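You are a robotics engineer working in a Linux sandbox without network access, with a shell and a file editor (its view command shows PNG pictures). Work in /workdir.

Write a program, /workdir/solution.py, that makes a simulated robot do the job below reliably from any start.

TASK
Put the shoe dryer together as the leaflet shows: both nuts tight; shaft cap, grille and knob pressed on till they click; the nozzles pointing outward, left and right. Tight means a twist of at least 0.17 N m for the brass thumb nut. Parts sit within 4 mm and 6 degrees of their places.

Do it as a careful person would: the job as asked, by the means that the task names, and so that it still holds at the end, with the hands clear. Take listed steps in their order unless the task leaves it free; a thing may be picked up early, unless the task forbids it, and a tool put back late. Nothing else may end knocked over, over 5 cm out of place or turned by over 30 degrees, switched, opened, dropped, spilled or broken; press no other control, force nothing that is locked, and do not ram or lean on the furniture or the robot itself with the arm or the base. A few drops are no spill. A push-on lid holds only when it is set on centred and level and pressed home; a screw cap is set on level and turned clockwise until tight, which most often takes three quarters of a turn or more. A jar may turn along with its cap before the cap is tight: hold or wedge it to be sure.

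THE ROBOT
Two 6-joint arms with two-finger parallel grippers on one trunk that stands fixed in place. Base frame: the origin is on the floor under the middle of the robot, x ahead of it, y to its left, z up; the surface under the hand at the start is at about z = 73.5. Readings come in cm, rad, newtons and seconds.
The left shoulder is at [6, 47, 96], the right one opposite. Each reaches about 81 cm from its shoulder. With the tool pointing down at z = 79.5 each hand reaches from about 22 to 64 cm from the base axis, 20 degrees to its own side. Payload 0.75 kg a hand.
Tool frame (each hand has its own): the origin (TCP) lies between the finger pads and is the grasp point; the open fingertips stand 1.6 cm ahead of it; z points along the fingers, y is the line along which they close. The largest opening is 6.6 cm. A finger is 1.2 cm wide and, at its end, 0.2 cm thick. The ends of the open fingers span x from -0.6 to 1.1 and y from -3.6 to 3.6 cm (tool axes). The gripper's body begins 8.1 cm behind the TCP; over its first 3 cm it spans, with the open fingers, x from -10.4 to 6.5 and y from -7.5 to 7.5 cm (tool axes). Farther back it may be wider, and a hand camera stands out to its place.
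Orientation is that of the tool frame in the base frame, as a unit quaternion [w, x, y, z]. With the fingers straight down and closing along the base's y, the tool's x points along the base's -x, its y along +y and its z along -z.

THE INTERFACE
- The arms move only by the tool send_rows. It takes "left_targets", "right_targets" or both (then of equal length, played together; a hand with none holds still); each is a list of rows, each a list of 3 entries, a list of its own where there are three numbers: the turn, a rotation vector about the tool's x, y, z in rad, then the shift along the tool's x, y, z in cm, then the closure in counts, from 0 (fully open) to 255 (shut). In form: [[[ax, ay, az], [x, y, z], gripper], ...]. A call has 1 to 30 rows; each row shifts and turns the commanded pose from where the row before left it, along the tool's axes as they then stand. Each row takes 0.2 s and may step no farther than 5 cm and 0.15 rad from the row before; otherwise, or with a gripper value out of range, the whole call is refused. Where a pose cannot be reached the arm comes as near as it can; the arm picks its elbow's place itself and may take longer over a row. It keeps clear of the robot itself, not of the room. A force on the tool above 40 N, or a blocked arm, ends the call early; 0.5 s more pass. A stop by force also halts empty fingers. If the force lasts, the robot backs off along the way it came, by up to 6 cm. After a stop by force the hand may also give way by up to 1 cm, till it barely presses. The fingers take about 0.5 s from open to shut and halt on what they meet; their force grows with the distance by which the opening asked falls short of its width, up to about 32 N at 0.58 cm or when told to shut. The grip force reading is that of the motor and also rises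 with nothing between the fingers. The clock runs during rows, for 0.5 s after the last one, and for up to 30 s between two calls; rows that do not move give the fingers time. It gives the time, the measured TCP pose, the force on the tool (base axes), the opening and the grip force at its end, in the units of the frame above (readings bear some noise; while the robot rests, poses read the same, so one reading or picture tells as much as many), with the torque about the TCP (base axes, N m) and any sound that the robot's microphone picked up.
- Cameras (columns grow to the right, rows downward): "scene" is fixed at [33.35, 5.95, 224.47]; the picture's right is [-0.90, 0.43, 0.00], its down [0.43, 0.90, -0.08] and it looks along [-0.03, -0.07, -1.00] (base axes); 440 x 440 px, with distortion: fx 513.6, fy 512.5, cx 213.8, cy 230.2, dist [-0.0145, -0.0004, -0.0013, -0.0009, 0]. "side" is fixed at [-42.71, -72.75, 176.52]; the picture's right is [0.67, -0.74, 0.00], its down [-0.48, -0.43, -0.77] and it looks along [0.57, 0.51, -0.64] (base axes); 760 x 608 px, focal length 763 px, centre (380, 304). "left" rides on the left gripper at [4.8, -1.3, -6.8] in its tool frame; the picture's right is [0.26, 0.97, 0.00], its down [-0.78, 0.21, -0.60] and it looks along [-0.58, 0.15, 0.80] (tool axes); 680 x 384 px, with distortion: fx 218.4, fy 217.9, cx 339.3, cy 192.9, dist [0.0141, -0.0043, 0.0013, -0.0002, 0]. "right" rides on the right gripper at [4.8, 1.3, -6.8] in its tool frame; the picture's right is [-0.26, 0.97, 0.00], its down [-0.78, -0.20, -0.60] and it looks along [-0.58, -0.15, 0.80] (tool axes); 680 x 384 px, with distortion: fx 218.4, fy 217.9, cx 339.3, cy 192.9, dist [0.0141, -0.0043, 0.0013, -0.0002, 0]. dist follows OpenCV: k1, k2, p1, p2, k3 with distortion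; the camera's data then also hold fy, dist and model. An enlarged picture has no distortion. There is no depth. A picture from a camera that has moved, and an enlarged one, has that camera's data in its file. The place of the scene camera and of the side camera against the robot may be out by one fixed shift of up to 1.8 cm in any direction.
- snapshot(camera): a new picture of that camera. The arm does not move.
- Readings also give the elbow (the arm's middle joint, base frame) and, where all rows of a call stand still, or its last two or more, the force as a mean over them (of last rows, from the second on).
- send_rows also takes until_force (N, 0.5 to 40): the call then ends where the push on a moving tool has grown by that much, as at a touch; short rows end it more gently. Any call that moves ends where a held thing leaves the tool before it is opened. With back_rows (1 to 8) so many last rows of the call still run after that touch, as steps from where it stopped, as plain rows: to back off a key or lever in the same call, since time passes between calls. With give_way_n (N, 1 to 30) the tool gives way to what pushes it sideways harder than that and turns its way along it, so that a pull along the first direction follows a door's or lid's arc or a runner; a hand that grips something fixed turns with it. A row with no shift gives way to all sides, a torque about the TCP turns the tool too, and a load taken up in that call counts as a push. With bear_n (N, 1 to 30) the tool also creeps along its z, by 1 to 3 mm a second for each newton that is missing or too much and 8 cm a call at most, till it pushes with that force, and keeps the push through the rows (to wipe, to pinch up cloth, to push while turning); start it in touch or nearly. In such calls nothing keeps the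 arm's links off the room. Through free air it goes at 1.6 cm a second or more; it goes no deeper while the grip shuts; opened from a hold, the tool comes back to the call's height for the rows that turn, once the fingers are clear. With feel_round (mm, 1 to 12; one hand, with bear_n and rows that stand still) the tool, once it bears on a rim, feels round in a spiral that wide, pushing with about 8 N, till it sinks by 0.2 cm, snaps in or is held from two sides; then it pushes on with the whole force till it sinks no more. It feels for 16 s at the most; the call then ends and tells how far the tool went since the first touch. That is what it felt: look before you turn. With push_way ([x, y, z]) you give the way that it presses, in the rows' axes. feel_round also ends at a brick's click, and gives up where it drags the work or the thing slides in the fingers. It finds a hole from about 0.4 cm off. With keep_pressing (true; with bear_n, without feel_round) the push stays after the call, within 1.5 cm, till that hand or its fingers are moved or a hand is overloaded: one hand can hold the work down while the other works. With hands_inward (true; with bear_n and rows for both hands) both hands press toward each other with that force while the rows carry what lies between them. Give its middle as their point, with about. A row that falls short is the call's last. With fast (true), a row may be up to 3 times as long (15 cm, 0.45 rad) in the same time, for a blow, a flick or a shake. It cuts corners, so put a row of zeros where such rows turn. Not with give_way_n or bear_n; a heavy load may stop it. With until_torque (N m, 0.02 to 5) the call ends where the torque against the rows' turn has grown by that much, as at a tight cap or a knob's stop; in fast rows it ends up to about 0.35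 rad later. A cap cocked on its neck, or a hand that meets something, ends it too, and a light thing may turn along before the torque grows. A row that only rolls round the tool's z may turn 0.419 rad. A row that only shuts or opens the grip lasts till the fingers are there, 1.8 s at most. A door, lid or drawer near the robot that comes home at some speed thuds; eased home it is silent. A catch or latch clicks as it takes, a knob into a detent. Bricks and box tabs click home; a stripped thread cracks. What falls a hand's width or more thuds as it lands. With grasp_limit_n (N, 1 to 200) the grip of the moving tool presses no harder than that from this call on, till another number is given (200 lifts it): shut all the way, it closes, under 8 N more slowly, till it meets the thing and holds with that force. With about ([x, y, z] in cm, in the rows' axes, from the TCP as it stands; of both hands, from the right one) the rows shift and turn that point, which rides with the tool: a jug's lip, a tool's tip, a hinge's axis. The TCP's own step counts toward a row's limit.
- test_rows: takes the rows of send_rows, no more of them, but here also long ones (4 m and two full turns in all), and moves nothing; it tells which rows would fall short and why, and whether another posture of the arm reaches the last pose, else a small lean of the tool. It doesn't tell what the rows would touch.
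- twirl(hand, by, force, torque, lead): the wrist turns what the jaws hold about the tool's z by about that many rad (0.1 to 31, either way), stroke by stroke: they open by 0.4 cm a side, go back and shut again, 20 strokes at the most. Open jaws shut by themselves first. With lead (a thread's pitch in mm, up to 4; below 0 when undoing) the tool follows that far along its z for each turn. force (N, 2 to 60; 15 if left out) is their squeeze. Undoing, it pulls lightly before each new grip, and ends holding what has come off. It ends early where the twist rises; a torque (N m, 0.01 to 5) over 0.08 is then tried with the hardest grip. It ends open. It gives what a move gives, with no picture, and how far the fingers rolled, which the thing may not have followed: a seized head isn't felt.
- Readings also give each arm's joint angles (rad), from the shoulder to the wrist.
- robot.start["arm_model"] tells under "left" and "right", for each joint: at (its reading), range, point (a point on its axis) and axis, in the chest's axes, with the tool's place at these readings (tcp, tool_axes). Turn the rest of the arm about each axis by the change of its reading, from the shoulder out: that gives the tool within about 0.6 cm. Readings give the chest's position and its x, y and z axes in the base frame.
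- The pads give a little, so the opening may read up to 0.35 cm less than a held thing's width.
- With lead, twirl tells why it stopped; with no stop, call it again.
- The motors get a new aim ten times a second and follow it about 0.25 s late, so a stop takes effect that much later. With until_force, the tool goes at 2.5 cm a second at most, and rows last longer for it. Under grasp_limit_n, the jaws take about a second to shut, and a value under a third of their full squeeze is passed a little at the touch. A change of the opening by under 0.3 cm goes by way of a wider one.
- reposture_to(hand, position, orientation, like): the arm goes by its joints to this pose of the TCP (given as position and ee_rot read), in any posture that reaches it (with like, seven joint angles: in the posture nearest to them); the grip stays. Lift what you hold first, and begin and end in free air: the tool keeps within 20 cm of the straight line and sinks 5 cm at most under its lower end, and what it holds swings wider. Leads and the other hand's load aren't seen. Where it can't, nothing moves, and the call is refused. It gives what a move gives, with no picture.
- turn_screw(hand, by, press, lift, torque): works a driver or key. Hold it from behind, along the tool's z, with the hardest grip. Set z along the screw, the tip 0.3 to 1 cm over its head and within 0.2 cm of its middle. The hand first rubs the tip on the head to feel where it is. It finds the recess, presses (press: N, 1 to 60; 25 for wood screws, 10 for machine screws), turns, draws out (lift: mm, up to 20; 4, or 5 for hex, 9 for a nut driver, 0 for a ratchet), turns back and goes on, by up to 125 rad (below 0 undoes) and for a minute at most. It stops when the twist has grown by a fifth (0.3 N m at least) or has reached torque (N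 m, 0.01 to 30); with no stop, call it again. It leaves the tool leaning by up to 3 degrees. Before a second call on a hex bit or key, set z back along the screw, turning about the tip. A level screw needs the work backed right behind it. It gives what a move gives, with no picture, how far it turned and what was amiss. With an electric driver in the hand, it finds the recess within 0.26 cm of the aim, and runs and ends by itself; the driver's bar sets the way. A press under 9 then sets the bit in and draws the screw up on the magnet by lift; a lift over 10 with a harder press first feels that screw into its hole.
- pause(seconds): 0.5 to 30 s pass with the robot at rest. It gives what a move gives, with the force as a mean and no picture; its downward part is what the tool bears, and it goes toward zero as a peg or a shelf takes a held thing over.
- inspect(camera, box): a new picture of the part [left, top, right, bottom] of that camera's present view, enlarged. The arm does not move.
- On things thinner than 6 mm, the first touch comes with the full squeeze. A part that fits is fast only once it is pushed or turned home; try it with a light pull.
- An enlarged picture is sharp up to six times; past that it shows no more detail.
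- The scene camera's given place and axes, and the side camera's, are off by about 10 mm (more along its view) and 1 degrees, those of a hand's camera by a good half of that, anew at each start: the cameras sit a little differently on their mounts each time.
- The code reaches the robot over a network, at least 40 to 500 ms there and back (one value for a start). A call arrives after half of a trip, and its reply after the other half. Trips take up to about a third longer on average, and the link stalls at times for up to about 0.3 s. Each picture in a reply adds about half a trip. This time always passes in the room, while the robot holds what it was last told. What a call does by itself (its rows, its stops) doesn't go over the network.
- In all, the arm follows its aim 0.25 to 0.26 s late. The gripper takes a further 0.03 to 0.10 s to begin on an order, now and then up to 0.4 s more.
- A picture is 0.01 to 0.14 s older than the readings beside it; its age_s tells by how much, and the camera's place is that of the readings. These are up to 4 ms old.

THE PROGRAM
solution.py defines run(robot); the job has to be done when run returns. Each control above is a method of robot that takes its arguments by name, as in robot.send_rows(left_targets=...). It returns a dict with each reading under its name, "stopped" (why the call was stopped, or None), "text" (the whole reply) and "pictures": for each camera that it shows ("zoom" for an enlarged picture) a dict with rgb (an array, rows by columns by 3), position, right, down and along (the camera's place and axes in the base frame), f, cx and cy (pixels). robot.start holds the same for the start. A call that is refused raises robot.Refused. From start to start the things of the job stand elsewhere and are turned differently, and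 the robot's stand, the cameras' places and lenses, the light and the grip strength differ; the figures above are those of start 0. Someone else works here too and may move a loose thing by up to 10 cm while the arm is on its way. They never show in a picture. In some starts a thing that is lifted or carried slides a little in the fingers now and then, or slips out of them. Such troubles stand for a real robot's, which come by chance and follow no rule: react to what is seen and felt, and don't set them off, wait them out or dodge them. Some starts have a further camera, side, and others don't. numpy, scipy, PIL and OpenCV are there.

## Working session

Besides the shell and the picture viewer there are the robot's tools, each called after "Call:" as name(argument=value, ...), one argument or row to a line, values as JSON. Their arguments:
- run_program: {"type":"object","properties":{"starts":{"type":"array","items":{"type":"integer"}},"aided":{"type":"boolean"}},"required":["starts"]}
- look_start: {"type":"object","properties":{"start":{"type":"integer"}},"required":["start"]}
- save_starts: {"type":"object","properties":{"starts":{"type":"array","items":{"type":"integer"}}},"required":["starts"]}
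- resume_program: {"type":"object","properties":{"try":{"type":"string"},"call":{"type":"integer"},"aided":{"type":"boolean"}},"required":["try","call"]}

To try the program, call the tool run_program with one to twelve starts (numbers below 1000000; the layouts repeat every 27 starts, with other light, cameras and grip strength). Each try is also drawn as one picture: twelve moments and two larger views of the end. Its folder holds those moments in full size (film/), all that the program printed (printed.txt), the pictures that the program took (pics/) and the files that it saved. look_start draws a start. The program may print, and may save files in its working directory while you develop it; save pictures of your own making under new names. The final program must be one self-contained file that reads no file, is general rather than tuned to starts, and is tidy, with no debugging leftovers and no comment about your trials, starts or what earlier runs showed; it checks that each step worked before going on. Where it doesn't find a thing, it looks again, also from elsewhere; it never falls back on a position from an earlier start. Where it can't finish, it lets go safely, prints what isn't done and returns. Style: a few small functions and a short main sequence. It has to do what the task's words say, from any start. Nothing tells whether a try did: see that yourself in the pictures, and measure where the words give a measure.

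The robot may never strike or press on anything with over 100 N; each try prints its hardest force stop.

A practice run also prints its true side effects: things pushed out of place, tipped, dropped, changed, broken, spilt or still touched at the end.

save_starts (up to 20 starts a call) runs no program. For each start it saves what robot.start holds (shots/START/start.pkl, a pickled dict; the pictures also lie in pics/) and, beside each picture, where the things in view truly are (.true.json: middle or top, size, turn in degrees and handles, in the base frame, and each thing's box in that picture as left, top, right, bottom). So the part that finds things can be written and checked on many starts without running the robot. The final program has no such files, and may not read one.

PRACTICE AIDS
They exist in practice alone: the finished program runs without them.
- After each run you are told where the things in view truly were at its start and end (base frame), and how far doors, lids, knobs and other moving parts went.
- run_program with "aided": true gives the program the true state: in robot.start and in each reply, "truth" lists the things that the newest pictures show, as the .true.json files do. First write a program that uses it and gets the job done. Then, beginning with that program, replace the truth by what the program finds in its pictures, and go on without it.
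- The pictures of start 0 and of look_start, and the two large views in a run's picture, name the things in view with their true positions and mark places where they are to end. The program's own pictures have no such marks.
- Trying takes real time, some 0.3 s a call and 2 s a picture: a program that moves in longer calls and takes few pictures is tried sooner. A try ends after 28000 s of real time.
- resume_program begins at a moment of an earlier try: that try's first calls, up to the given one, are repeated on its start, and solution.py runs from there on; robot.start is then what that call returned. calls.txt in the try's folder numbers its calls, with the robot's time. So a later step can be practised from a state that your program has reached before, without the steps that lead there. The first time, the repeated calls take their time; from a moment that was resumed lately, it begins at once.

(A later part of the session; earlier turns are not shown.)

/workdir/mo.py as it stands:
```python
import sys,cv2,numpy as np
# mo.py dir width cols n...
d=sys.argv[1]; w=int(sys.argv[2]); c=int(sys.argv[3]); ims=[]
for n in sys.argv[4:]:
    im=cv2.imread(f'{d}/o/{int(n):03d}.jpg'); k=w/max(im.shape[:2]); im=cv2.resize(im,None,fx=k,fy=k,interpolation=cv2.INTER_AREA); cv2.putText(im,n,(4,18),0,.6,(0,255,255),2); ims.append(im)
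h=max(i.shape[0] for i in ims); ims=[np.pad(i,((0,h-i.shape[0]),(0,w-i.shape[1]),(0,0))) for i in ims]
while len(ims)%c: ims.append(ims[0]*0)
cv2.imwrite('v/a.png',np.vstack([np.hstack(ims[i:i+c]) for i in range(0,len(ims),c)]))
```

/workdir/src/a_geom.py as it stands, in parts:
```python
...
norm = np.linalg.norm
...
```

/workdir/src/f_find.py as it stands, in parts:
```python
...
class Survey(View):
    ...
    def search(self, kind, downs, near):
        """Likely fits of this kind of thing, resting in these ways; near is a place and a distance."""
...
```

```bash
cd /workdir && for s in 31 46 47 28; do echo "#### $s"; awk '/MOVE knob/{p=1} /== done knob|GAVE UP knob/{p=0} p' runs/029_start$s/log.txt | grep -v "travel\|\[o" | cut -c1-170 | head -70; done
```

```text
#### 31
MOVE knob right True 2.1 [ 28.13 -52.62  75.36] [-0.1   0.07 -0.99] [34.63 -4.11 80.1 ]
  track knob 0.73 123 [-0.   -0.05 -0.16] [-0.09  0.22 -0.01]
  track knob 0.73 122 [ 0.   -0.01 -0.01] [-0.11  0.17  0.07]
   ease 1.35 left 0.22 [ 1.8 -0.7  1.4] None
   ease 0.22 left 0.24 [-2.2  0.5  6.4] stopped in row 1 (right hand): the force
  at pick [-0.22  0.08 -0.04]
  hold 0.43 123 2.27 [-0.04 -0.09  0.03  0.23  0.01  0.06]
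  housing 0.68 174 [-0.05 -0.02 -0.04] [0.19 0.07 0.01]
  hold 0.5 123 2.27 [-0.01 -0.02 -0.05  0.13 -0.6   0.04]
  seat 0.61 74 [-0.12  0.01  0.01] load off [ 0.21 -0.6   2.9  -1.69 -0.53  0.  ]
  hold 0.52 122 2.27 [ 0.01 -0.   -0.03  0.44 -0.1   0.14]
  seat 0.55 46 [-0.01  0.02  0.  ] load off [-0.22  0.08  1.79  0.56  0.33 -0.02]
      0 [-0.22  0.08] 0.89 [0.1 1.3 0.8] [-0.56 -0.33  0.02] [0. 0.]
      1 [-0.18 -0.01] 0.42 [ 0.5 -0.1  1.1] [-0.52 -0.58  0.15] [0. 0.]
      2 [-0.07 -0.12] 0.2 [-1.3 -1.3  0.8] [-0.3  -0.64  0.16] [0. 0.]
      3 [-0.05 -0.13] 0.15 [-2.  -3.7  1.1] [-0.3  -0.64  0.16] [0. 0.]
      4 [ 0.01 -0.09] 0.12 [-3.3 -4.6  0.3] [-0.3  -0.64  0.16] [0. 0.]
      5 [ 0.03 -0.04] -0.05 [-2.7 -4.7  0.1] [-0.19 -0.67  0.17] [0. 0.]
      6 [ 0.06 -0.02] -0.12 [-2.5 -5.9  1.1] [-0.19 -0.67  0.17] [0. 0.]
      7 [0.07 0.01] -0.12 [-1.6 -1.9  3.2] [-0.19 -0.67  0.17] [0. 0.]
      8 [0.08 0.03] -0.13 [-1.3 -3.2  3.8] [-0.3  -0.64  0.16] [0. 0.]
      9 [0.07 0.06] -0.11 [ 0.  -1.   6.5] [-0.41 -0.61  0.16] [0. 0.]
      10 [0.11 0.13] -0.14 [0.8 1.3 6.5] [-0.6  -0.43  0.14] [0. 0.]
      11 [0.12 0.15] -0.15 [ 1.5  3.5 11.2] [-0.6  -0.43  0.14] [-0.04  0.  ]
      12 [0.11 0.14] -0.15 [3.6 6.7 9.6] [-0.92 -0.34  0.02] [-0.04  0.  ]
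      13 [0.08 0.11] -0.14 [4.2 7.3 9. ] [-1.11 -0.17  0.  ] [-0.04 -0.04]
      14 [-0.16  0.04] -0.34 [ 6.8 10.2  2.8] [-0.93  0.02 -0.09] [-0.04 -0.04]
   lower [-0.   -0.    0.56] [ 6.8 10.2  2.8]
   lower [-0.   -0.    0.54] [4.1 7.4 2.2]
   lower [-0.    0.02  0.47] [4.2 5.6 2.6]
   lower [-0.    0.02  0.42] [3.5 5.7 3.4]
   lower [0.   0.03 0.38] [2.1 5.2 2. ]
   lower [-0.01  0.03  0.28] [3.5 3.4 2.4]
   lower [-0.03  0.04  0.11] [2.6 3.8 2.8]
   lower [0.   0.04 0.02] [2.2 2.6 3.9]
    TEXT 724 heard: snap
   lower [ 0.02  0.06 -0.09] [2.2 3.2 2.6]
  housing 0.74 206 [-0.06 -0.04  0.02] [0.14 0.19 0.2 ]
  FINAL knob True [-0.11  0.17 -0.08  1.06 -0.43 -0.  ]
#### 46
MOVE knob left True 1.7 [24.3   0.28 75.4 ] [-0.  0. -1.] [34.33  1.18 80.1 ]
  track knob 0.77 122 [-0.08 -0.04 -0.03] [-0.09 -0.05 -0.01]
  track knob 0.77 123 [ 0.01  0.07 -0.09] [ 0.09  0.2  -0.02]
   ease 1.53 left 0.21 [-2.   5.3  1.9] None
   ease 0.21 left 0.19 [ 2.  -4.4 -1.4] None
  at pick [ 0.09 -0.08 -0.14]
  hold 0.55 123 2.23 [-0.11  0.11  0.05  0.26  0.05 -0.  ]
  housing 0.59 537 [-0.03 -0.01  0.11] [ 0.17 -0.17 -0.06]
  hold 0.49 123 2.22 [-0.09  0.06  0.1   0.04 -0.13  0.01]
  seat 0.45 108 [-0.04 -0.02  0.01] load off [-0.06 -0.16  4.56 -0.72  0.14  0.03]
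  hold 0.5 123 2.22 [ 0.04 -0.02 -0.05  0.36  0.07  0.  ]
  seat 0.92 8 [ 0. -0. -0.] load off [-0.01  0.05  1.47 -0.09 -0.04 -0.  ]
      0 [-0.01  0.05] 0.57 [-1.5  0.5  1.3] [0.09 0.04 0.  ] [0. 0.]
      1 [-0.04  0.11] 0.28 [-1.5  1.9  0.9] [-0.25 -0.06 -0.06] [0. 0.]
      2 [-0.08  0.13] 0.07 [-1.6  3.2  1.2] [-0.38 -0.28 -0.06] [0. 0.]
      3 [-0.05  0.11] -0.09 [-2.8  5.5  0.2] [-0.44 -0.19 -0.04] [0. 0.]
      4 [-0.01  0.06] -0.09 [-3.9  5.2  1. ] [-0.38 -0.28 -0.06] [0. 0.]
      5 [ 0.05 -0.07] -0.25 [-3.9  5.4  0.4] [-0.38 -0.28 -0.06] [0. 0.]
      6 [ 0.07 -0.09] -0.24 [-1.6  2.2  1.3] [-0.35 -0.13 -0.05] [0. 0.]
      7 [ 0.11 -0.17] -0.28 [ 1.1 -0.6  5.8] [-0.16  0.    0.03] [0. 0.]
      8 [ 0.13 -0.19] -0.31 [ 2.4 -3.7 11. ] [-0.06  0.07  0.03] [0. 0.]
      9 [ 0.13 -0.18] -0.31 [ 4.4 -6.3 10.4] [0.19 0.09 0.05] [0. 0.]
      10 [ 0.11 -0.13] -0.31 [ 5.3 -9.1  9.4] [0.32 0.31 0.08] [0. 0.]
      11 [-0.08  0.18] -0.51 [ 4.7 -5.6  2. ] [0.04 0.11 0.12] [0.   0.04]
      12 [-0.07  0.18] -0.54 [ 3.1 -1.6  1.3] [ 0.04  0.1  -0.04] [0.   0.04]
   lower [-0.   -0.    0.36] [ 3.1 -1.6  1.3]
   lower [-0.   -0.    0.36] [ 1.8 -1.3  1.1]
   lower [0.01 0.   0.32] [0.  0.  1.5]
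   lower [0.01 0.02 0.25] [ 1.  -0.2  1.8]
   lower [ 0.01 -0.    0.13] [ 1.3 -0.6  1.7]
   lower [-0.01  0.01  0.02] [ 1.2 -1.6  2.2]
   lower [ 0.01  0.01 -0.14] [ 0.5 -1.6  1.7]
   lower [ 0.    0.01 -0.19] [0.  1.6 2.5]
   lower [ 0.04 -0.03 -0.24] [-0.5  0.6  8.7]
   press 6 -0.24 [-2.3  3.8  9.5] [-0.2   1.02  0.85  0.07 -0.47 -0.35]
   press 8 -0.23 [ 1.7 -3.8 10.8] [-0.16  1.11  0.93 -0.02  0.33 -0.29]
   press 10 -0.23 [-2.4  4.2  2.6] [-0.18  0.98  0.55 -0.14 -0.2  -0.27]
   press 12 -0.23 [ 4.9 -7.7 13.4] [-0.16  1.72  1.46 -0.08  0.38 -0.07]
   press 14 -0.24 [-2.6  5.1 15.6] [-0.14  1.53  0.88 -0.16 -0.87 -0.05]
   press 16 -0.24 [-0.7  0.  15.8] [-0.11  1.76  1.16 -0.04  0.08 -0.07]
   press 18 -0.24 [ 3.1 -3.9 16.7] [-0.16  1.93  1.29 -0.09  0.13 -0.07]
   press 20 -0.24 [-0.1  1.9 17.8] [-0.12  2.03  1.16 -0.03 -0.58 -0.07]
   press 22 -0.23 [ 0.7 -1.3 20.7] [-0.01  2.36  1.52  0.03 -0.39  0.01]
   press 24 -0.23 [ 1.  -0.5 21.8] [-0.02  2.54  1.61  0.03 -0.62  0.  ]
   press 26 -0.24 [ 0.7 -0.4 24.9] [ 0.01  2.96  1.5   0.13 -0.41 -0.02]
   press 28 -0.23 [ 0.9  0.3 26.3] [ 0.04  3.15  1.64  0.2  -0.55 -0.02]
   press 30 -0.23 [-0.8 -0.4 29.6] [ 0.09  3.4   1.84  0.35 -0.61 -0.03]
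   press 32 -0.22 [ 1.4 -2.3 30.2] [ 0.07  3.64  1.85  0.14 -0.43  0.04]
   press 34 -0.22 [-0.9  0.7 29.2] [ 0.07  3.84  1.88  0.15 -0.82  0.04]
  housing 0.58 497 [ 0.05 -0.06 -0.14] [-0.04 -0.16 -0.08]
  hold 0.47 124 2.23 [ 0.01 -0.01 -0.07 -0.36 -0.11 -0.  ]
  seat 0.47 64 [ 0.02  0.03 -0.01] load off [ 0.15  0.14  3.71 -0.35 -0.86 -0.  ]
  hold 0.5 124 2.23 [-0.02  0.02  0.07 -0.12  0.05 -0.  ]
  seat 0.91 9 [-0.01  0.    0.  ] load off [ 0.17 -0.23  2.2  -0.75 -0.31 -0.  ]
      0 [ 0.17 -0.23] 1.3 [ 0.2 -0.2  1.6] [0.75 0.31 0.  ] [0.   0.04]
      1 [ 0.13 -0.15] 0.96 [ 0.5 -1.2  1. ] [0.75 0.3  0.05] [0.   0.04]
      2 [0.03 0.01] 0.53 [ 1.4 -1.8  1.3] [0.6  0.31 0.04] [0.   0.04]
      3 [0.   0.03] 0.43 [ 0.5 -2.3  0.6] [0.61 0.31 0.05] [0.   0.04]
      4 [0.01 0.05] 0.33 [ 1.1 -1.5  2.2] [0.7  0.37 0.14] [0.   0.04]
      5 [0.   0.04] 0.26 [0.9 0.2 1. ] [0.7  0.37 0.15] [0.   0.04]
      6 [-0.01  0.03] 0.13 [-0.6  0.1  2.3] [0.7  0.36 0.16] [0.   0.04]
      7 [ 0.02 -0.  ] -0.04 [ 0.4 -0.3  1.8] [0.71 0.36 0.1 ] [0.   0.04]
      8 [-0.06  0.15] -0.39 [-2.3  2.4  0.3] [0.23 0.04 0.1 ] [0.   0.04]
      9 [-0.08  0.17] -0.54 [-2.3  4.3 -0.1] [ 0.14 -0.02  0.18] [0.   0.04]
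   lower [-0.   -0.    0.36] [-2.3  4.3 -0.1]
   lower [0.01 0.02 0.17] [-2.7  3.8  0.4]
   lower [0.01 0.04 0.09] [-1.6  3.3  1.3]
   lower [-0.    0.04  0.03] [-1.6  2.2  1.5]
   lower [ 0.02  0.01 -0.15] [-1.2  1.8  1.9]
   lower [ 0.05 -0.02 -0.17] [-0.2  1.9  3.2]
#### 47
MOVE knob right True 6.8 [ 58.49 -34.05  75.29] [ 0.04 -0.37 -0.93] [25.8 -6.9 80.1]
  track knob 0.86 70 [ 0.1   0.14 -0.09] [-0.01  0.01  0.  ]
  track knob 0.85 70 [ 0.02 -0.02 -0.01] [ 0. -0.  0.]
   ease 1.58 left 0.12 [ 1.2 -0.1  2. ] None
  at pick [0.09 0.07 0.05]
  hold 0.73 78 2.31 [ 0.02 -0.07 -0.15 -0.23 -0.11 -0.21]
  housing 0.66 422 [ 0.08 -0.09  0.12] [ 0.13 -0.28  0.1 ]
  hold 0.48 75 2.31 [-0.12 -0.05  0.16  0.14 -0.79  0.14]
  seat 0.62 195 [ 0.02 -0.02  0.07] load off [-0.04  0.3   3.75  0.86 -1.39 -0.04]
  hold 0.54 75 2.31 [ 0.01  0.   -0.02  0.1  -0.14  0.1 ]
  seat 0.52 66 [ 0.05 -0.04  0.01] load off [ 0.34 -0.23  1.71 -0.11 -0.31 -0.04]
      0 [ 0.34 -0.23] 0.81 [0.5 0.9 1.3] [0.11 0.31 0.04] [0. 0.]
      1 [ 0.26 -0.25] 0.69 [-0.8 -1.   1.2] [0.17 0.07 0.18] [0. 0.]
      2 [-0.02 -0.16] 0.57 [-1.9 -3.4  0.2] [0.31 0.01 0.02] [0. 0.]
      3 [-0.13 -0.19] 0.29 [-3.3 -5.7  0.6] [ 0.59 -0.21  0.04] [0. 0.]
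      4 [-0.05 -0.06] 0.24 [-3.6 -6.3  0. ] [ 0.59 -0.21  0.04] [0. 0.]
      5 [-0.    0.03] 0.12 [-2.6 -6.3  0.7] [ 0.59 -0.21  0.04] [0. 0.]
      6 [-0.    0.05] 0.11 [-0.9 -3.7 -0.1] [ 0.59 -0.21  0.04] [0. 0.]
      7 [-0.    0.04] 0.05 [-0.5 -3.5  0.8] [ 0.59 -0.21  0.04] [0. 0.]
      8 [-0.01  0.08] -0.13 [-1.4 -2.   1.5] [ 0.59 -0.21  0.04] [0. 0.]
      9 [0.02 0.16] -0.18 [ 0.  -0.8  1.4] [ 0.43 -0.18  0.04] [0. 0.]
      10 [-0.01  0.17] -0.3 [0.3 1.3 3.5] [ 0.18 -0.21  0.06] [0. 0.]
      11 [-0.06  0.08] -0.56 [0.6 1.9 1.1] [ 0.18 -0.22  0.06] [0. 0.]
   lower [-0.   -0.    0.34] [0.6 1.9 1.1]
   lower [0.01 0.02 0.3 ] [-0.3 -0.5  1. ]
   lower [0.03 0.03 0.25] [-0.1  0.6  2. ]
   lower [0.02 0.04 0.1 ] [0.5 1.9 1.7]
   lower [ 0.02  0.05 -0.04] [0.5 1.7 3.5]
    TEXT 768 heard: snap
   lower [ 0.01  0.05 -0.12] [0.4 2.6 2.6]
  housing 0.71 394 [ 0.04 -0.    0.06] [ 0.2  -0.2   0.14]
  FINAL knob True [-0.04  0.11 -0.11  0.06  0.11  0.  ]
#### 28
MOVE knob right True 3.5 [ 58.   -31.91  75.33] [ 0.24 -0.11 -0.97] [ 36.17 -16.53  80.1 ]
  track knob 0.79 119 [-0.    0.04 -0.11] [0.06 0.09 0.  ]
  track knob 0.79 117 [-0.02 -0.05 -0.03] [-0.04  0.02  0.03]
   ease 1.37 left 0.11 [-4.1 -1.1  1.1] None
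  at pick [-0.09 -0.02  0.07]
  hold 0.71 119 2.27 [-0.02  0.06 -0.13 -0.23 -0.1  -0.13]
  housing 0.65 493 [-0.02 -0.04  0.14] [ 0.14 -0.12  0.09]
  hold 0.6 119 2.27 [-0.04  0.01  0.13 -1.45 -0.22 -0.88]
  seat 0.55 226 [-0.02 -0.04  0.1 ] load off [ 0.15  0.19  3.92  1.01  0.37 -0.22]
  hold 0.62 119 2.27 [ 0.02  0.   -0.09  0.11 -0.2   0.1 ]
  seat 0.4 74 [-0.03  0.03  0.03] load off [ 0.27 -0.41  1.67 -0.93 -0.29 -0.04]
      0 [ 0.27 -0.41] 0.77 [ 0.4 -0.2  0.8] [0.93 0.29 0.04] [0. 0.]
      1 [ 0.05 -0.24] 0.62 [-1.2 -1.9  0.7] [ 1.08  0.23 -0.12] [0. 0.]
      2 [0.06 0.07] 0.53 [1.4 1.2 1.3] [ 0.51  0.69 -0.09] [0. 0.]
      3 [0.1  0.08] 0.49 [0.5 0.4 0.6] [ 0.6   0.75 -0.11] [0. 0.]
      4 [0.01 0.  ] 0.31 [1.8 1.6 0.5] [ 0.6   0.75 -0.11] [0. 0.]
      5 [-0.03  0.01] 0.16 [0.5 0.5 0.8] [ 0.44  0.78 -0.1 ] [0. 0.]
      6 [-0.18  0.05] -0.02 [-0.7  0.7  0.7] [ 0.4   0.2  -0.18] [0. 0.]
      7 [-0.15  0.01] -0.06 [-0.1 -0.4  1.1] [ 0.37  0.05 -0.16] [0. 0.]
      8 [-0.13 -0.1 ] -0.19 [-2.6 -2.2  1. ] [ 0.43 -0.05 -0.15] [0. 0.]
      9 [-0.12 -0.09] -0.19 [-3.  -3.8  3.3] [ 0.43 -0.05 -0.15] [0. 0.]
      10 [-0.05  0.01] -0.45 [-2.6 -1.6  1.3] [ 0.6  -0.08 -0.06] [0. 0.]
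   lower [-0.   -0.    0.45] [-2.6 -1.6  1.3]
   lower [ 0.02 -0.02  0.26] [-2.1 -1.3  1.8]
   lower [0.04 0.02 0.12] [-2.5 -1.9  1.7]
   lower [ 0.03  0.01 -0.02] [-2.7 -1.4  0.6]
   lower [ 0.07  0.04 -0.05] [-2.3 -0.7  1.7]
    TEXT 840 heard: snap
   lower [ 0.09  0.06 -0.08] [-3.7 -0.9  3.4]
    TEXT 841 heard: pop
  housing 0.67 547 [-0.07 -0.05 -0.13] [ 0.03  0.01 -0.  ]
  track knob 0.7 92 [-0.13 -0.03 -0.3 ] [ 1.8   0.46 -0.06]
  FINAL knob False [-0.04  0.09 -0.35  1.15  0.56  0.  ]
Trouble: the knob does not sit right
  housing 0.54 789 [-0.02  0.06  0.01] [-0.01 -0.03  0.17]
  found long tube 0.63 [ 64.32 -36.25  73.5 ] 1.0
  found long tube 0.62 [ 71.48 -29.03  73.5 ] 1.0
  found nozzle 0.73 [ 40.81 -38.01  73.46] 1.0
  found nozzle 0.71 [ 60.41 -43.65  73.46] 1.0
  found nozzle 0.57 [ 47.94 -39.25  73.45] 1.0
  found nozzle 0.5 [ 43.8  -65.22  75.78] -0.2
  found short tube 0.61 [ 64.97 -23.95  73.5 ] 1.0
  found short tube 0.59 [ 73.96 -45.95  73.5 ] 1.0
Trouble: there is no way to get at the part
  housing 0.54 789 [-0.02  0.06  0.01] [-0.01 -0.03  0.17]
  found long tube 0.63 [ 64.32 -36.24  73.5 ] 1.0
  found long tube 0.62 [ 71.48 -29.03  73.5 ] 1.0
  found nozzle 0.73 [ 40.81 -38.01  73.46] 1.0
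  found nozzle 0.72 [ 60.41 -43.64  73.46] 1.0
  found nozzle 0.57 [ 47.94 -39.26  73.45] 1.0
  found nozzle 0.49 [ 43.81 -65.22  75.8 ] -0.2
  found short tube 0.62 [ 64.97 -23.95  73.5 ] 1.0
  found short tube 0.59 [ 73.96 -45.95  73.5 ] 1.0
Trouble: there is no way to get at the part
  housing 0.54 789 [-0.02  0.06  0.01] [-0.01 -0.03  0.17]
  found long tube 0.63 [ 64.32 -36.25  73.5 ] 1.0
  found long tube 0.62 [ 71.48 -29.03  73.5 ] 1.0
  found nozzle 0.73 [ 40.81 -38.01  73.46] 1.0
  found nozzle 0.72 [ 60.41 -43.65  73.46] 1.0
  found nozzle 0.58 [ 47.93 -39.26  73.45] 1.0
  found nozzle 0.49 [ 43.73 -65.38  75.56] -0.13
  found short tube 0.61 [ 64.97 -23.95  73.5 ] 1.0
  found short tube 0.59 [ 73.96 -45.95  73.5 ] 1.0
Trouble: there is no way to get at the part
  housing 0.54 789 [-0.02  0.06  0.01] [-0.01 -0.03  0.17]
  found long tube 0.63 [ 64.32 -36.24  73.5 ] 1.0
  found long tube 0.62 [ 71.48 -29.03  73.5 ] 1.0
  found nozzle 0.73 [ 40.81 -38.01  73.46] 1.0
  found nozzle 0.72 [ 60.41 -43.65  73.46] 1.0
  found nozzle 0.58 [ 47.93 -39.27  73.45] 1.0
```

```bash
cd /workdir && awk '/MOVE knob/{p=1} /== done knob|GAVE UP knob/{p=0} p' runs/029_start46/log.txt | grep -v "travel\|\[o" | cut -c1-170 | sed -n '71,150p'; grep -n -B6 -A3 "pop" runs/029_start46/log.txt | cut -c1-150 | head -40; sed -n '836,845p' runs/029_start28/calls.txt | cut -c1-400
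```

```text
   lower [ 0.07  0.03 -0.25] [-2.3  1.8  7.1]
   press 6 -0.25 [ 0.5  0.2 11.9] [-0.13  0.99  0.62 -0.35 -0.87  0.04]
   press 8 -0.25 [0.9 0.2 8.3] [-0.08  0.73  0.38 -0.32 -0.85 -0.01]
    TEXT 802 heard: snap
   press 10 -0.25 [-0.3  1.3  9. ] [-0.02  0.83  0.46 -0.2  -0.92 -0.01]
    TEXT 803 heard: pop
  housing 0.66 494 [ 0.04  0.05 -0.01] [ 0.12 -0.21  0.11]
  track knob 0.64 96 [ 0.   -0.08  0.15] [0.24 0.24 0.03]
  FINAL knob False [-0.04  0.08 -0.1   0.31  0.15  0.  ]
Trouble: the knob does not sit right
  housing 0.53 792 [-0.07  0.01  0.  ] [-0.01 -0.03  0.29]
  found long tube 0.63 [ 21.06 -23.08  73.5 ] 1.0
  found long tube 0.58 [ 49.84 -23.96  73.5 ] 1.0
  found nozzle 0.69 [ 38.6  -19.33  73.47] 1.0
  found nozzle 0.69 [ 37.94 -26.31  73.44] 1.0
  found nozzle 0.59 [ 44.38 -40.05  73.38] 1.0
  found nozzle 0.5 [ 50.65 -22.    75.66] -0.13
  found short tube 0.64 [ 28.15 -30.57  73.5 ] 1.0
  found short tube 0.57 [ 34.22 -49.59  73.5 ] 1.0
MOVE knob left True 2.3 [34.35  0.87 81.9 ] [-0.    0.01 -1.  ] [34.34  1.18 80.1 ]
  track knob 0.66 122 [ 0.09 -0.1   0.11] [ 0.03 -0.81 -0.04]
  track knob 0.64 121 [-0.05  0.03 -0.04] [0.74 0.25 0.04]
   ease 1.54 left 0.06 [ 1.  -1.6  1.9] None
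  at pick [ 0.01 -0.01 -0.05]
  hold 0.58 122 2.25 [-0.06  0.04 -0.16 -0.64 -0.86 -0.02]
  housing 0.67 385 [-0.11  0.08  0.08] [-0.04 -0.08 -0.27]
  hold 0.45 121 2.25 [-0.02  0.01  0.04 -0.57 -0.31 -0.03]
  seat 0.55 90 [-0.06  0.04  0.04] load off [ 0.29 -0.14  4.03 -0.14 -0.58  0.06]
  hold 0.41 122 2.25 [ 0.    0.01  0.02 -0.32  0.24 -0.02]
  seat 0.93 14 [-0.07  0.01 -0.  ] load off [ 0.07  0.08  1.64  0.51 -0.22  0.03]
      0 [0.07 0.08] 0.74 [ 0.7 -0.9  1.1] [-0.51  0.22 -0.03] [0. 0.]
      1 [0.08 0.05] 0.5 [ 0.3 -0.9  1.7] [-0.26  0.26 -0.03] [0. 0.]
      2 [0.05 0.09] 0.34 [-1.4 -0.2  1.6] [-0.55  0.11  0.11] [0. 0.]
      3 [0.07 0.01] 0.28 [ 0.1 -0.4  1.9] [-0.36  0.28  0.01] [0. 0.]
      4 [0.07 0.02] 0.12 [1.  0.9 1.4] [-0.5   0.21  0.02] [0. 0.]
      5 [ 0.03 -0.02] 0.05 [ 0.6 -0.2  1.3] [-0.35  0.29  0.  ] [0. 0.]
      6 [ 0.03 -0.04] -0.08 [ 0.9 -0.3  1.5] [-0.35  0.28  0.01] [0. 0.]
      7 [ 0.01 -0.01] -0.23 [ 1.8 -1.   2. ] [-0.35  0.28  0.03] [0. 0.]
      8 [0.02 0.06] -0.41 [ 2.3 -1.5  0.9] [-0.31  0.38  0.06] [0. 0.]
   lower [-0.   -0.    0.49] [ 2.3 -1.5  0.9]
   lower [-0.03 -0.03  0.33] [1.7 0.1 1.4]
   lower [ 0.   -0.05  0.14] [ 1.  -0.4  1. ]
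   lower [ 0.   -0.04  0.03] [1.9 0.7 2.8]
    TEXT 845 heard: snap
   lower [ 0.01 -0.03 -0.04] [0.3 1.8 2.9]
  housing 0.73 386 [-0.1   0.01 -0.03] [-0.13  0.12 -0.23]
  FINAL knob True [ 0.04  0.02 -0.04  0.41 -0.41  0.  ]
862-   lower [ 0.05 -0.02 -0.17] [-0.2  1.9  3.2]
863-   lower [ 0.07  0.03 -0.25] [-2.3  1.8  7.1]
864-   press 6 -0.25 [ 0.5  0.2 11.9] [-0.13  0.99  0.62 -0.35 -0.87  0.04]
865-   press 8 -0.25 [0.9 0.2 8.3] [-0.08  0.73  0.38 -0.32 -0.85 -0.01]
866-    TEXT 802 heard: snap
867-   press 10 -0.25 [-0.3  1.3  9. ] [-0.02  0.83  0.46 -0.2  -0.92 -0.01]
868:    TEXT 803 heard: pop
869-  housing 0.66 494 [ 0.04  0.05 -0.01] [ 0.12 -0.21  0.11]
870-     [o176] c805
871-  track knob 0.64 96 [ 0.   -0.08  0.15] [0.24 0.24 0.03]
836 1460.0 s send_rows
837 1460.9 s send_rows
838 1461.8 s send_rows
839 1462.7 s send_rows
840 1463.6 s send_rows
841 1466.3 s send_rows
842 1467.8 s send_rows
843 1468.0 s inspect
844 1468.8 s inspect
845 1476.1 s send_rows
```

```bash
cd /workdir && grep -l "heard: pop" runs/*/log.txt; awk '/MOVE nozzle/{p=1} p' runs/029_start46/log.txt | grep -v "found\|^      [0-9]\|lower\|ease" | cut -c1-170 | paste -sd'\n' | sed ':a;N;$!ba;s/\n     \[o/ [o/g' | head -150
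```

```text
runs/022_start27/log.txt
runs/022_start35/log.txt
runs/022_start46/log.txt
runs/022_start53/log.txt
runs/029_start28/log.txt
runs/029_start46/log.txt
MOVE nozzle right True 8.2 [ 38.31 -26.43  77.5 ] [-0.71  0.45 -0.55] [44.57 15.96 92.  ]
  travel right [ 41.96 -28.72  81.31] risk 1.6 46
  track nozzle 0.8 93 [-0.25  0.34 -0.13] [ 2.31 -0.18 -0.81] [o233] c1027
  track nozzle 0.78 92 [ 0.13 -0.02 -0.06] [0.04 0.52 1.01] [o234] c1029
  at pick [0.03 0.03 0.04]
  hold 0.25 104 3.37 [ 0.22 -0.01  0.36  0.21 -1.85 -0.66] [o235] c1035
  travel right [ 44.38  15.61 100.54] risk 1.4 42
  housing 0.0 0 [0. 0. 0.] [0. 0. 0.] [o236] c1038
  hold 0.28 103 3.32 [ 0.23  0.07  0.02 -0.11  1.05 -0.08] [o237] c1039
  seat 0.64 103 [ 0.02  0.06 -0.07] load off [-0.17  0.    4.99 -1.   -0.86  0.11] [o238] c1039
  hold 0.37 103 3.32 [ 0.52  0.09  0.25 -0.26  5.81  0.52] [o239] c1041
  seat 0.71 70 [ 0.02 -0.01 -0.19] load off [-0.31  0.06  2.19 -5.02  4.22  0.23] [o240] c1041
   press 6 1.54 [-1.7 -1.6  1.8] [-0.18  0.2  -0.31  0.23  0.01 -0.15]
   press 8 1.5 [0.8 4.7 8.1] [-0.16  0.93  0.01  0.61  1.34 -0.58]
   press 10 1.48 [0.4 2.2 6.8] [-0.08  1.04  0.16  0.97  1.   -0.67]
   press 12 1.46 [0.9 2.6 9.8] [-0.01  1.52  0.66  0.55  1.35 -0.2 ]
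  hold 0.31 104 3.32 [ 0.41 -0.11  0.07  0.32  1.16 -0.16] [o241] c1047
   in 1.07 [0.06 0.07 1.  ]
  housing 0.0 0 [0. 0. 0.] [0. 0. 0.] [o242] c1049
  hold 0.27 104 3.32 [ 0.26 -0.05 -0.1   0.32  1.9   0.04] [o243] c1050
  seat 0.62 96 [-0.06 -0.07 -0.11] load off [-0.53  0.2   4.37 -4.42  3.54  0.6 ] [o244] c1050
  hold 0.27 105 3.32 [-0.08  0.12 -0.09 -0.32  1.16  1.17] [o245] c1052
  seat 0.59 90 [ 0.02 -0.02 -0.08] load off [-0.02 -0.05  2.87  0.    0.06 -0.34] [o246] c1052
   press 6 1.0 [-1.9 -3.3  4.2] [ 0.02  2.09  0.84  0.81  0.08 -0.6 ]
   press 8 0.8 [-0.7  1.9 11.8] [-0.07  2.46  1.27  0.07  0.61  0.32]
   press 10 0.78 [-0.5  2.   8.7] [ 0.12  2.3   0.87 -1.07  0.65  1.6 ]
   press 12 0.68 [-1.1  0.1  8.7] [ 0.11  2.67  0.95 -1.12  0.83  1.52]
  hold 0.28 104 3.32 [-0.24  0.03  0.06 -0.32  0.85 -0.55] [o247] c1091
   in 0.68 [-0.01 -0.02  1.  ]
    TEXT 1093 heard: thud
  housing 0.0 0 [0. 0. 0.] [0. 0. 0.] [o248] c1095
  track nozzle 0.21 126 [ 0.66 -1.13 -0.1 ] [-1.05 -3.24 -4.25] [o249] c1096
Trouble: the nozzle is not to be seen in its place
  travel right [ 24. -66. 106.] risk 1.1 33
  travel left [ 42.79  18.43 106.55] risk 0.9 25
  housing 0.88 87 [ 0.14  0.   -0.03] [-0.01  0.06  0.03] [o250] c1100
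  track nozzle 0.18 164 [0.11 0.16 0.55] [-0.31 -3.18  1.28] [o251] c1101
  travel left [ 45.27  20.08 104.1 ] risk 0.6 18 [o252] c1103
  travel left [ 24.  66. 106.] risk 0.8 24
  housing 0.7 242 [-0.06  0.    0.01] [-0.01 -0.02  0.15] [o253] c1113 [o254] c1113
MOVE nozzle left True 8.7 [45.04 27.5  76.09] [ 0.4   0.11 -0.91] [44.57 15.96 92.  ]
  travel left [43.22 27.01 81.3 ] risk 2.1 32
  track nozzle 0.7 92 [ 0.45  0.1  -0.77] [-6.31  2.31 -2.15] [o255] c1116
  track nozzle 0.65 114 [ 0.02 -0.02 -0.09] [-1.7   1.11 -0.96] [o256] c1118
  at pick [-0.12  0.09  0.34]
  hold 0.66 99 3.28 [ 0.08  0.11 -0.24 -0.37 -1.65 -1.03] [o257] c1125
  travel left [43.7  15.83 99.25] risk 2.1 37
  housing 0.91 37 [-0.17 -0.06 -0.1 ] [ 0.06  0.03 -0.22] [o258] c1129
  hold 0.71 101 3.26 [ 0.01 -0.01 -0.03 -0.26 -0.88 -0.29] [o259] c1130
  seat 0.68 254 [ 0.1  -0.05 -0.1 ] load off [-0.46 -0.14  5.8  -0.08  0.41 -0.94] [o260] c1130
  hold 0.65 101 3.26 [-0.   -0.01 -0.03 -0.01 -0.53  0.1 ] [o261] c1132
  seat 0.64 210 [-0.06 -0.07 -0.25] load off [0.25 0.34 3.05 0.2  1.27 0.1 ] [o262] c1132
  housing 0.9 34 [-0.27 -0.08 -0.15] [ 0.05  0.03 -0.19] [o263] c1159
  hold 0.71 98 3.26 [ 0.02 -0.02  0.13  0.38  1.66  0.26] [o264] c1160
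  seat 0.67 252 [ 0.03 -0.06 -0.22] load off [-0.    0.19  4.88  0.86 -2.4   0.85] [o265] c1160
  hold 0.71 99 3.26 [-0.03 -0.    0.01  0.14  0.67  0.41] [o266] c1162
  seat 0.65 210 [ 0.05 -0.07 -0.23] load off [ 0.09  0.02  3.32 -0.51 -0.36  0.52] [o267] c1162
  hold 0.67 99 3.26 [ 0.02 -0.02 -0.09 -0.21 -0.3   0.35] [o268] c1179
   in 0.09 [-0.01 -0.    1.  ]
  housing 0.75 48 [-0.18 -0.05 -0.13] [ 0.04  0.14 -0.42] [o269] c1183
  track nozzle 0.7 86 [ 0.17  0.07 -0.05] [-0.67  2.95  1.21] [o270] c1184
  FINAL nozzle False [ 0.58 -0.06 -0.21 -0.63  2.46  1.45]
== done nozzle call 1184 cpu 160 wall 1667
MOVE nozzle right True 5.8 [ 44.18 -39.75  76.63] [ 0.45 -0.57 -0.69] [36.59 16.57 86.  ]
  travel left [ 24.  66. 106.] risk 1.9 39
  travel right [ 41.67 -36.57  81.53] risk 1.2 35
  track nozzle 0.76 129 [ 0.17 -0.32 -0.02] [0.52 0.52 1.56] [o271] c1189
  track nozzle 0.73 128 [-0.08  0.01 -0.09] [0.29 0.38 0.24] [o272] c1191
  at pick [ 0.05  0.02 -0.04]
  hold 0.73 108 3.29 [-0.02  0.03 -0.16 -0.02  1.42 -0.6 ] [o273] c1197
  travel right [36.49 16.43 94.39] risk 1.1 33
  housing 0.56 68 [ 0.98 -0.29  0.28] [-0.71  0.09  0.28] [o274] c1200
  hold 0.75 109 3.29 [-0.01 -0.    0.05 -0.   -0.63  0.39] [o275] c1201
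  seat 0.68 159 [ 0.09  0.08 -0.01] load off [-0.45 -0.33  4.33 -0.82 -0.5   0.03] [o276] c1201
  hold 0.75 109 3.29 [-0.01 -0.    0.02  0.02 -0.27  0.03] [o277] c1203
  seat 0.64 138 [-0.01 -0.02 -0.11] load off [0.02 0.38 3.49 0.49 0.03 0.11] [o278] c1203
  hold 0.73 109 3.29 [ 0.05  0.   -0.09 -0.09  1.46 -0.35] [o279] c1216
   in 0.05 [ 0.   -0.01  1.  ]
  housing 0.83 47 [ 0.01 -0.09  0.01] [ 0.17 -0.09 -0.1 ] [o280] c1220
  track nozzle 0.75 104 [ 0.12  0.22 -0.04] [ 0.63 -0.69 -1.26] [o281] c1221
  FINAL nozzle False [ 0.25  0.19 -0.08  1.11 -0.65 -0.91]
== done nozzle call 1221 cpu 164 wall 1719
MOVE nozzle right True 3.6 [ 38.18 -19.17  77.45] [ 0.11 -0.04 -0.99] [43.01 -4.38 92.  ]
  travel right [ 37.24 -18.8   86.65] risk 1.3 38
  track nozzle 0.64 119 [-0.14  0.17 -0.31] [ 2.29 -0.86 -1.85] [o282] c1224
  track nozzle 0.64 114 [ 0.01  0.02 -0.01] [ 0.3   0.17 -0.25] [o283] c1226
  at pick [-0.02 -0.11 -0.12]
  hold 0.65 112 3.28 [ 0.06  0.12 -0.18  0.12 -0.16  0.33] [o284] c1233
  travel right [ 42.97  -4.9  100.15] risk 2.0 58
  housing 0.81 85 [-0.06 -0.03  0.  ] [-0.02  0.01  0.07] [o285] c1236
  hold 0.73 124 3.28 [ 0.01 -0.01 -0.01  0.03  0.22  0.02] [o286] c1237
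  seat 0.81 164 [ 0.03  0.05 -0.07] load off [ 0.17  0.08  5.72  1.42 -0.89 -0.11] [o287] c1237
  hold 0.72 124 3.28 [ 0.01  0.01 -0.01 -0.12  0.22 -0.02] [o288] c1239
  seat 0.83 149 [ 0.13  0.07 -0.06] load off [-0.13 -0.19  2.39 -0.71  0.32  0.07] [o289] c1239
  hold 0.73 114 3.28 [ 0.02  0.02 -0.03 -0.23  0.88 -0.31] [o290] c1251
   in 0.08 [0.01 0.01 1.  ]
  housing 0.85 77 [0.03 0.21 0.08] [0.03 0.02 0.21] [o291] c1255
  track nozzle 0.69 142 [ 0.09  0.11 -0.17] [ 0.12 -0.19  0.19] [o292] c1256
  FINAL nozzle False [ 0.26  0.26 -0.14 -0.34  0.34  0.35]
== done nozzle call 1256 cpu 168 wall 1767
MOVE nozzle right True 6.9 [ 51.2  -19.04  76.  ] [ 0.07 -0.11 -0.99] [35.04 -3.77 86.  ]
  travel right [ 50.9  -18.53  81.58] risk 1.6 47
  track nozzle 0.62 159 [ 0.19  0.08 -0.22] [-5.92 -9.27  1.45] [o293] c1259
  track nozzle 0.58 139 [-0.03 -0.    0.03] [-0.29  0.96 -0.24] [o294] c1261
  at pick [-0.04  0.03  0.17]
  hold 0.38 114 3.32 [-0.19 -0.19  0.02  0.36 -2.71 -3.1 ] [o295] c1267
  travel right [34.32 -3.48 94.02] risk 2.2 48
  housing 0.0 0 [0. 0. 0.] [0. 0. 0.] [o296] c1270
  hold 0.54 115 3.31 [ 0.03 -0.01  0.    0.03 -0.16 -1.11] [o297] c1271
  seat 0.74 82 [ 0.12 -0.05 -0.05] load off [-0.02  0.17  5.3  -2.08 -1.41 -0.08] [o298] c1271
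  hold 0.57 116 3.31 [ 0.02 -0.03 -0.02 -0.28  0.13 -0.84] [o299] c1273
  seat 0.31 134 [ 0.07 -0.02  0.17] load off [ 0.16 -0.17  2.89 -0.39  1.3   0.1 ] [o300] c1273
  housing 0.0 0 [0. 0. 0.] [0. 0. 0.] [o301] c1291
  hold 0.62 118 3.32 [-0.01 -0.    0.03  0.66 -2.58 -0.6 ] [o302] c1292
  seat 0.81 53 [ 0.02  0.03 -0.16] load off [ 0.46 -0.59  5.37 -2.53 -3.76 -0.71] [o303] c1292
  hold 0.64 116 3.32 [ 0.02  0.02 -0.05  0.32  0.01  0.53] [o304] c1294
  seat 0.38 120 [ 0.08 -0.14  0.05] load off [ 0.03  0.27  3.36  0.95  0.06 -0.46] [o305] c1294
  hold 0.47 116 3.32 [ 0.02  0.01 -0.03  0.61  0.28  0.04] [o306] c1315
   in -0.07 [ 0.   -0.01  1.  ]
  housing 0.0 0 [0. 0. 0.] [0. 0. 0.] [o307] c1319
  track nozzle 0.67 113 [-0.04  0.04  0.02] [ 0.6   1.48 -5.38] [o308] c1320
  FINAL nozzle False [ 0.24 -0.18 -0.02  0.98  1.56 -6.02]
Trouble: the nozzle does not sit right
  travel right [ 24. -66. 106.] risk 1.9 47
  housing 0.69 225 [-0.06  0.    0.01] [-0.01 -0.02  0.16] [o309] c1331 [o310] c1331
MOVE nozzle left True 6.4 [35.44 -4.04 89.28] [ 0.1  -0.34 -0.94] [35.04 -3.77 86.  ]
  travel left [34.78 -1.87 96.35] risk 1.2 35
  track nozzle 0.74 115 [-0.11  0.07 -0.07] [-1.05 -1.94  3.41] [o311] c1334
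  track nozzle 0.75 116 [-0.05  0.04 -0.07] [ 0.03  0.58 -0.18] [o312] c1336
  at pick [-0.08 -0.04 -0.15]
  hold 0.72 119 3.3 [-0.02 -0.14 -0.06  1.5  -0.04 -2.86] [o313] c1342
  travel left [35.01 -3.9  94.38] risk 0.4 9
  housing 0.85 44 [ 0.01  0.07 -0.03] [-0.01 -0.02 -0.03] [o314] c1344
  hold 0.7 120 3.3 [-0.01  0.    0.04  0.18 -0.45  0.14] [o315] c1345
  seat 0.68 151 [ 0.06  0.07 -0.05] load off [ 0.05 -0.42  5.74 -0.81 -0.75 -0.35] [o316] c1345
  hold 0.71 120 3.3 [ 0.   -0.   -0.01 -0.01  0.14 -0.03] [o317] c1347
  seat 0.78 104 [ 0.02  0.09 -0.09] load off [0.03 0.08 2.97 0.23 0.31 0.23] [o318] c1347
  hold 0.7 119 3.3 [ 0.01  0.01 -0.04 -0.31  0.48 -0.11] [o319] c1366
   in -0.01 [ 0. -0.  1.]
  housing 0.82 55 [-0.    0.11 -0.05] [ 0.04 -0.   -0.03] [o320] c1370
  track nozzle 0.75 125 [ 0.09  0.12 -0.07] [ 0.09 -0.35  0.83] [o321] c1371
  FINAL nozzle False [ 0.16  0.07 -0.17  0.17 -0.17  1.34]
== done nozzle call 1371 cpu 181 wall 1932
  travel left [ 24.  66. 106.] risk 1.2 35
  housing 0.68 226 [-0.06  0.    0.01] [-0.01 -0.02  0.16] [o322] c1382
  REVIEW 0.59 [ 0.08  0.01 -0.03 -0.85 -0.38  0.79]
  REVIEW 0.52 [ 0.18 -0.   -0.01  0.35  0.03 -1.08]
  REVIEW 0.69 [ 0.08  0.04 -0.03 -0.89 -0.52  1.4 ]
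  REVIEW 0.62 [ 0.09  0.   -0.02  0.3  -0.32 -1.6 ]
The shoe dryer is put together.
```

```bash
cd /workdir && rm -f v/a.png && python mo.py runs/029_start46 520 3 234 235 237 240 247 295 297 306 308 && echo ok
```

```text
ok
```

View /workdir/v/a.png

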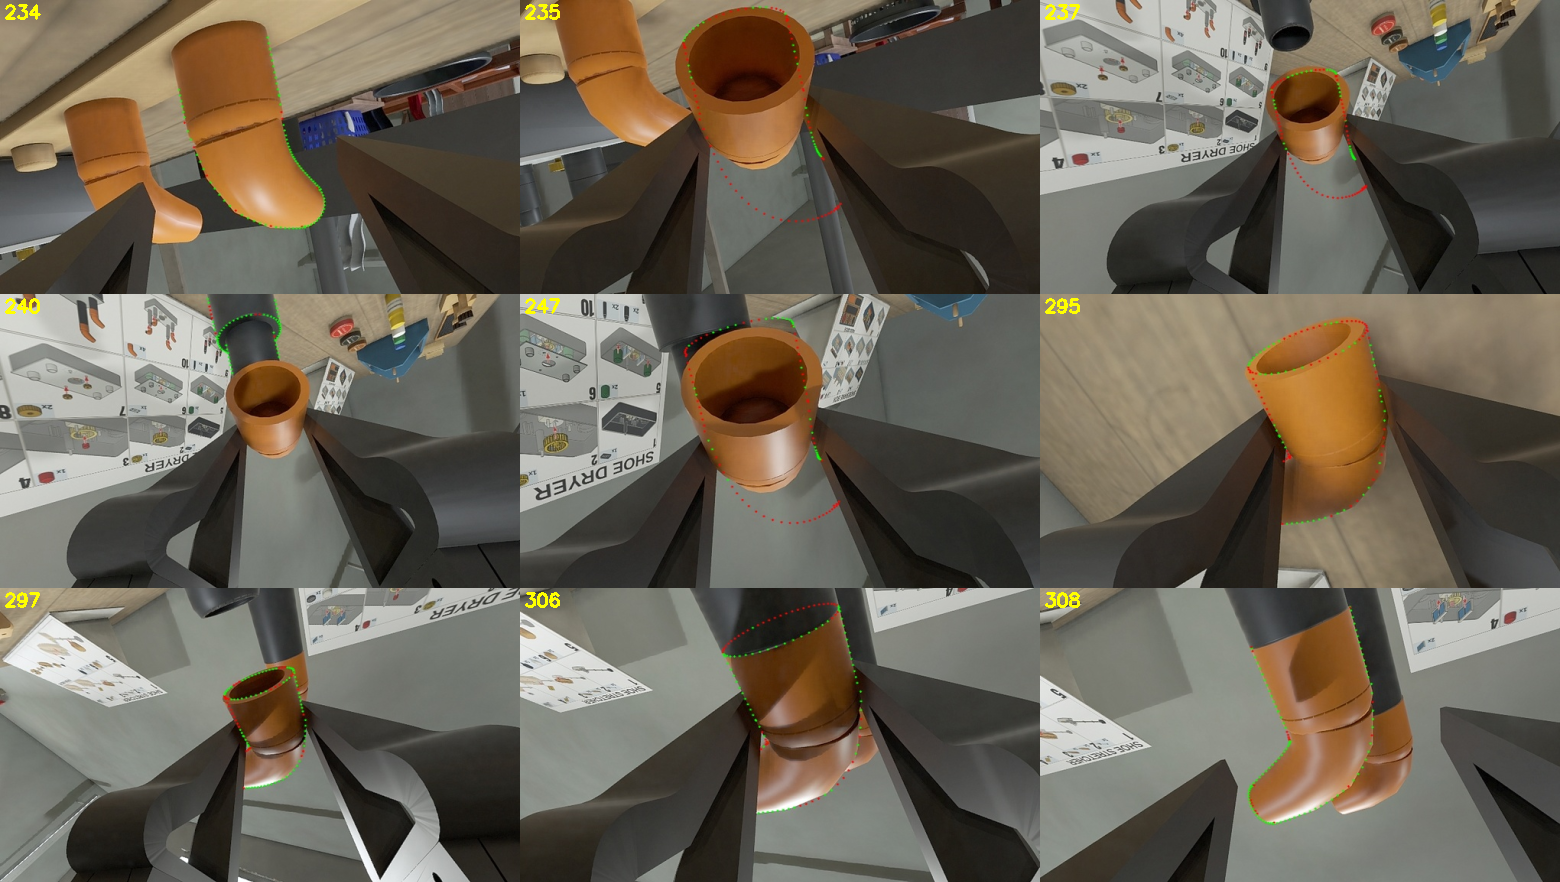

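```bash
cd /workdir && cat > nz.py <<'E'
import glob,re,sys,numpy as np
for f in sorted(glob.glob('runs/0[2-9]*/log.txt')):
    if int(f[5:8])<int(sys.argv[1]): continue
    L=open(f).read().splitlines()
    for i,l in enumerate(L):
        if l.startswith('MOVE '+sys.argv[2]):
            v=[np.array(x.split(),float) for x in re.findall(r'\[([^\]]*)\]',l)]
            hs=[]
            for m in L[i+1:]:
                if m.startswith(('MOVE','== done')): break
                if m.startswith('  hold'): 
                    d=np.array(re.search(r'\[([^\]]*)\]',m).group(1).split(),float); hs.append('%s/%d'%(m.split()[1],np.linalg.norm(d[3:])))
                if m.startswith('Trouble'): hs.append(m[9:40])
            print(f[5:16],l.split('[')[0][5:],'z %.1f'%(v[0][2]+0.7*v[1][2]-73.5),'lean %d'%np.degrees(np.arccos(-v[1][2])),' '.join(hs[:9]))
E
python nz.py 21 nozzle
```

```text
022_start27 nozzle right True 4.9  z 1.4 lean 35 0.7/1 0.67/1 0.71/1 0.66/0 0.63/0 0.58/1
022_start27 nozzle right True 6.3  z 3.0 lean 50 0.53/2 0.68/1 0.66/0 0.69/1
022_start27 nozzle right True 3.5  z 2.5 lean 0 0.59/0 0.58/0 0.58/0 0.6/0
022_start27 nozzle right True 6.4  z 1.3 lean 35 0.46/2 0.53/2 0.59/1 0.61/0
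022_start35 nozzle right True 3.4  z 2.5 lean 16 0.74/1 0.72/1 0.7/0 0.73/0
022_start35 nozzle right True 7.3  z 3.5 lean 38 0.74/2 0.75/1 0.76/0 0.75/0 0.75/0 0.75/0 0.76/0 the nozzle does not go in 0.77/1
022_start35 nozzle right True 6.2  z 3.0 lean 49 0.45/6 0.67/1 0.59/1 0.67/2 0.68/0 0.7/2 0.71/2
022_start35 nozzle right True 2.1  z 3.3 lean 0 0.57/0 0.59/0 0.63/0 0.59/1
022_start35 nozzle right True 11.9  z 1.8 lean 28 0.65/1 0.72/1 0.73/0 0.48/0
022_start35 nozzle right True 5.2  z 21.0 lean 8 0.65/1 0.61/0 0.61/0 0.6/0
022_start53 nozzle right True 7.4  z 2.7 lean 44 0.73/1 0.79/0 0.79/0 0.71/1
022_start53 nozzle right True 5.9  z 1.7 lean 29 0.66/1 0.78/0 0.78/0 0.73/1
022_start53 nozzle right True 3.2  z 3.4 lean 14 0.57/1 0.59/0 0.58/0 0.58/0
022_start53 nozzle right True 6.5  z 2.3 lean 32 0.63/2 0.74/2 0.75/0 0.73/0
029_start28 nozzle right False 11.6  z 2.4 lean 0 0.56/0 0.55/0
029_start28 nozzle right True 4.0  z 1.7 lean 23 0.69/1 0.73/0 0.74/0 0.73/0
029_start28 nozzle right True 4.8  z 3.4 lean 16 0.73/1 0.72/0 0.74/0 0.73/0
029_start28 nozzle right True 2.1  z 1.6 lean 0 0.57/1 0.57/0 0.58/0 0.56/0
029_start28 nozzle right True 6.2  z 1.6 lean 34 0.58/0 0.67/0 0.67/0 0.61/0
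029_start31 nozzle right True 4.2  z 2.2 lean 14 0.51/1 0.54/1 0.57/0 0.59/3
029_start31 nozzle right True 2.3  z 2.2 lean 0 0.71/1 0.71/0 0.69/0 0.7/0 the nozzle does not sit right
029_start31 nozzle right True 3.5  z 14.7 lean 8 0.7/0 0.7/0 0.7/0 0.7/0
029_start31 nozzle right True 3.1  z 2.4 lean 8 0.69/0 0.76/4 0.76/0 0.72/0
029_start31 nozzle right True 5.1  z 2.5 lean 21 0.54/2 0.37/0 0.45/1 0.48/1
029_start46 nozzle right True 8.2  z 3.6 lean 56 0.25/1 0.28/1 0.37/5 0.31/1 0.27/1 0.27/1 0.28/1 the nozzle is not to be seen in
029_start46 nozzle left True 8.7  z 2.0 lean 24 0.66/1 0.71/0 0.65/0 0.71/1 0.71/0 0.67/0
029_start46 nozzle right True 5.8  z 2.6 lean 46 0.73/1 0.75/0 0.75/0 0.73/1
029_start46 nozzle right True 3.6  z 3.3 lean 8 0.65/0 0.73/0 0.72/0 0.73/0
029_start46 nozzle right True 6.9  z 1.8 lean 8 0.38/4 0.54/1 0.57/0 0.62/2 0.64/0 0.47/0 the nozzle does not sit right
029_start46 nozzle left True 6.4  z 15.1 lean 19 0.72/3 0.7/0 0.71/0 0.7/0
029_start47 nozzle right True 3.4  z 1.6 lean 16 0.67/1 0.68/0 0.69/0 0.7/0
029_start47 nozzle right True 5.0  z 3.1 lean 35 0.57/2 0.6/0 0.61/0 0.65/1
029_start47 nozzle right True 3.5  z 2.5 lean 0 0.77/0 0.7/0 0.74/0 0.74/0
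029_start47 nozzle right True 9.8  z 1.7 lean 21 0.52/1 0.52/0 0.51/1 0.53/0 the nozzle is not to be seen in
029_start47 nozzle right True 3.3  z 19.8 lean 0 0.59/0 0.59/0 0.62/0 0.65/0
```

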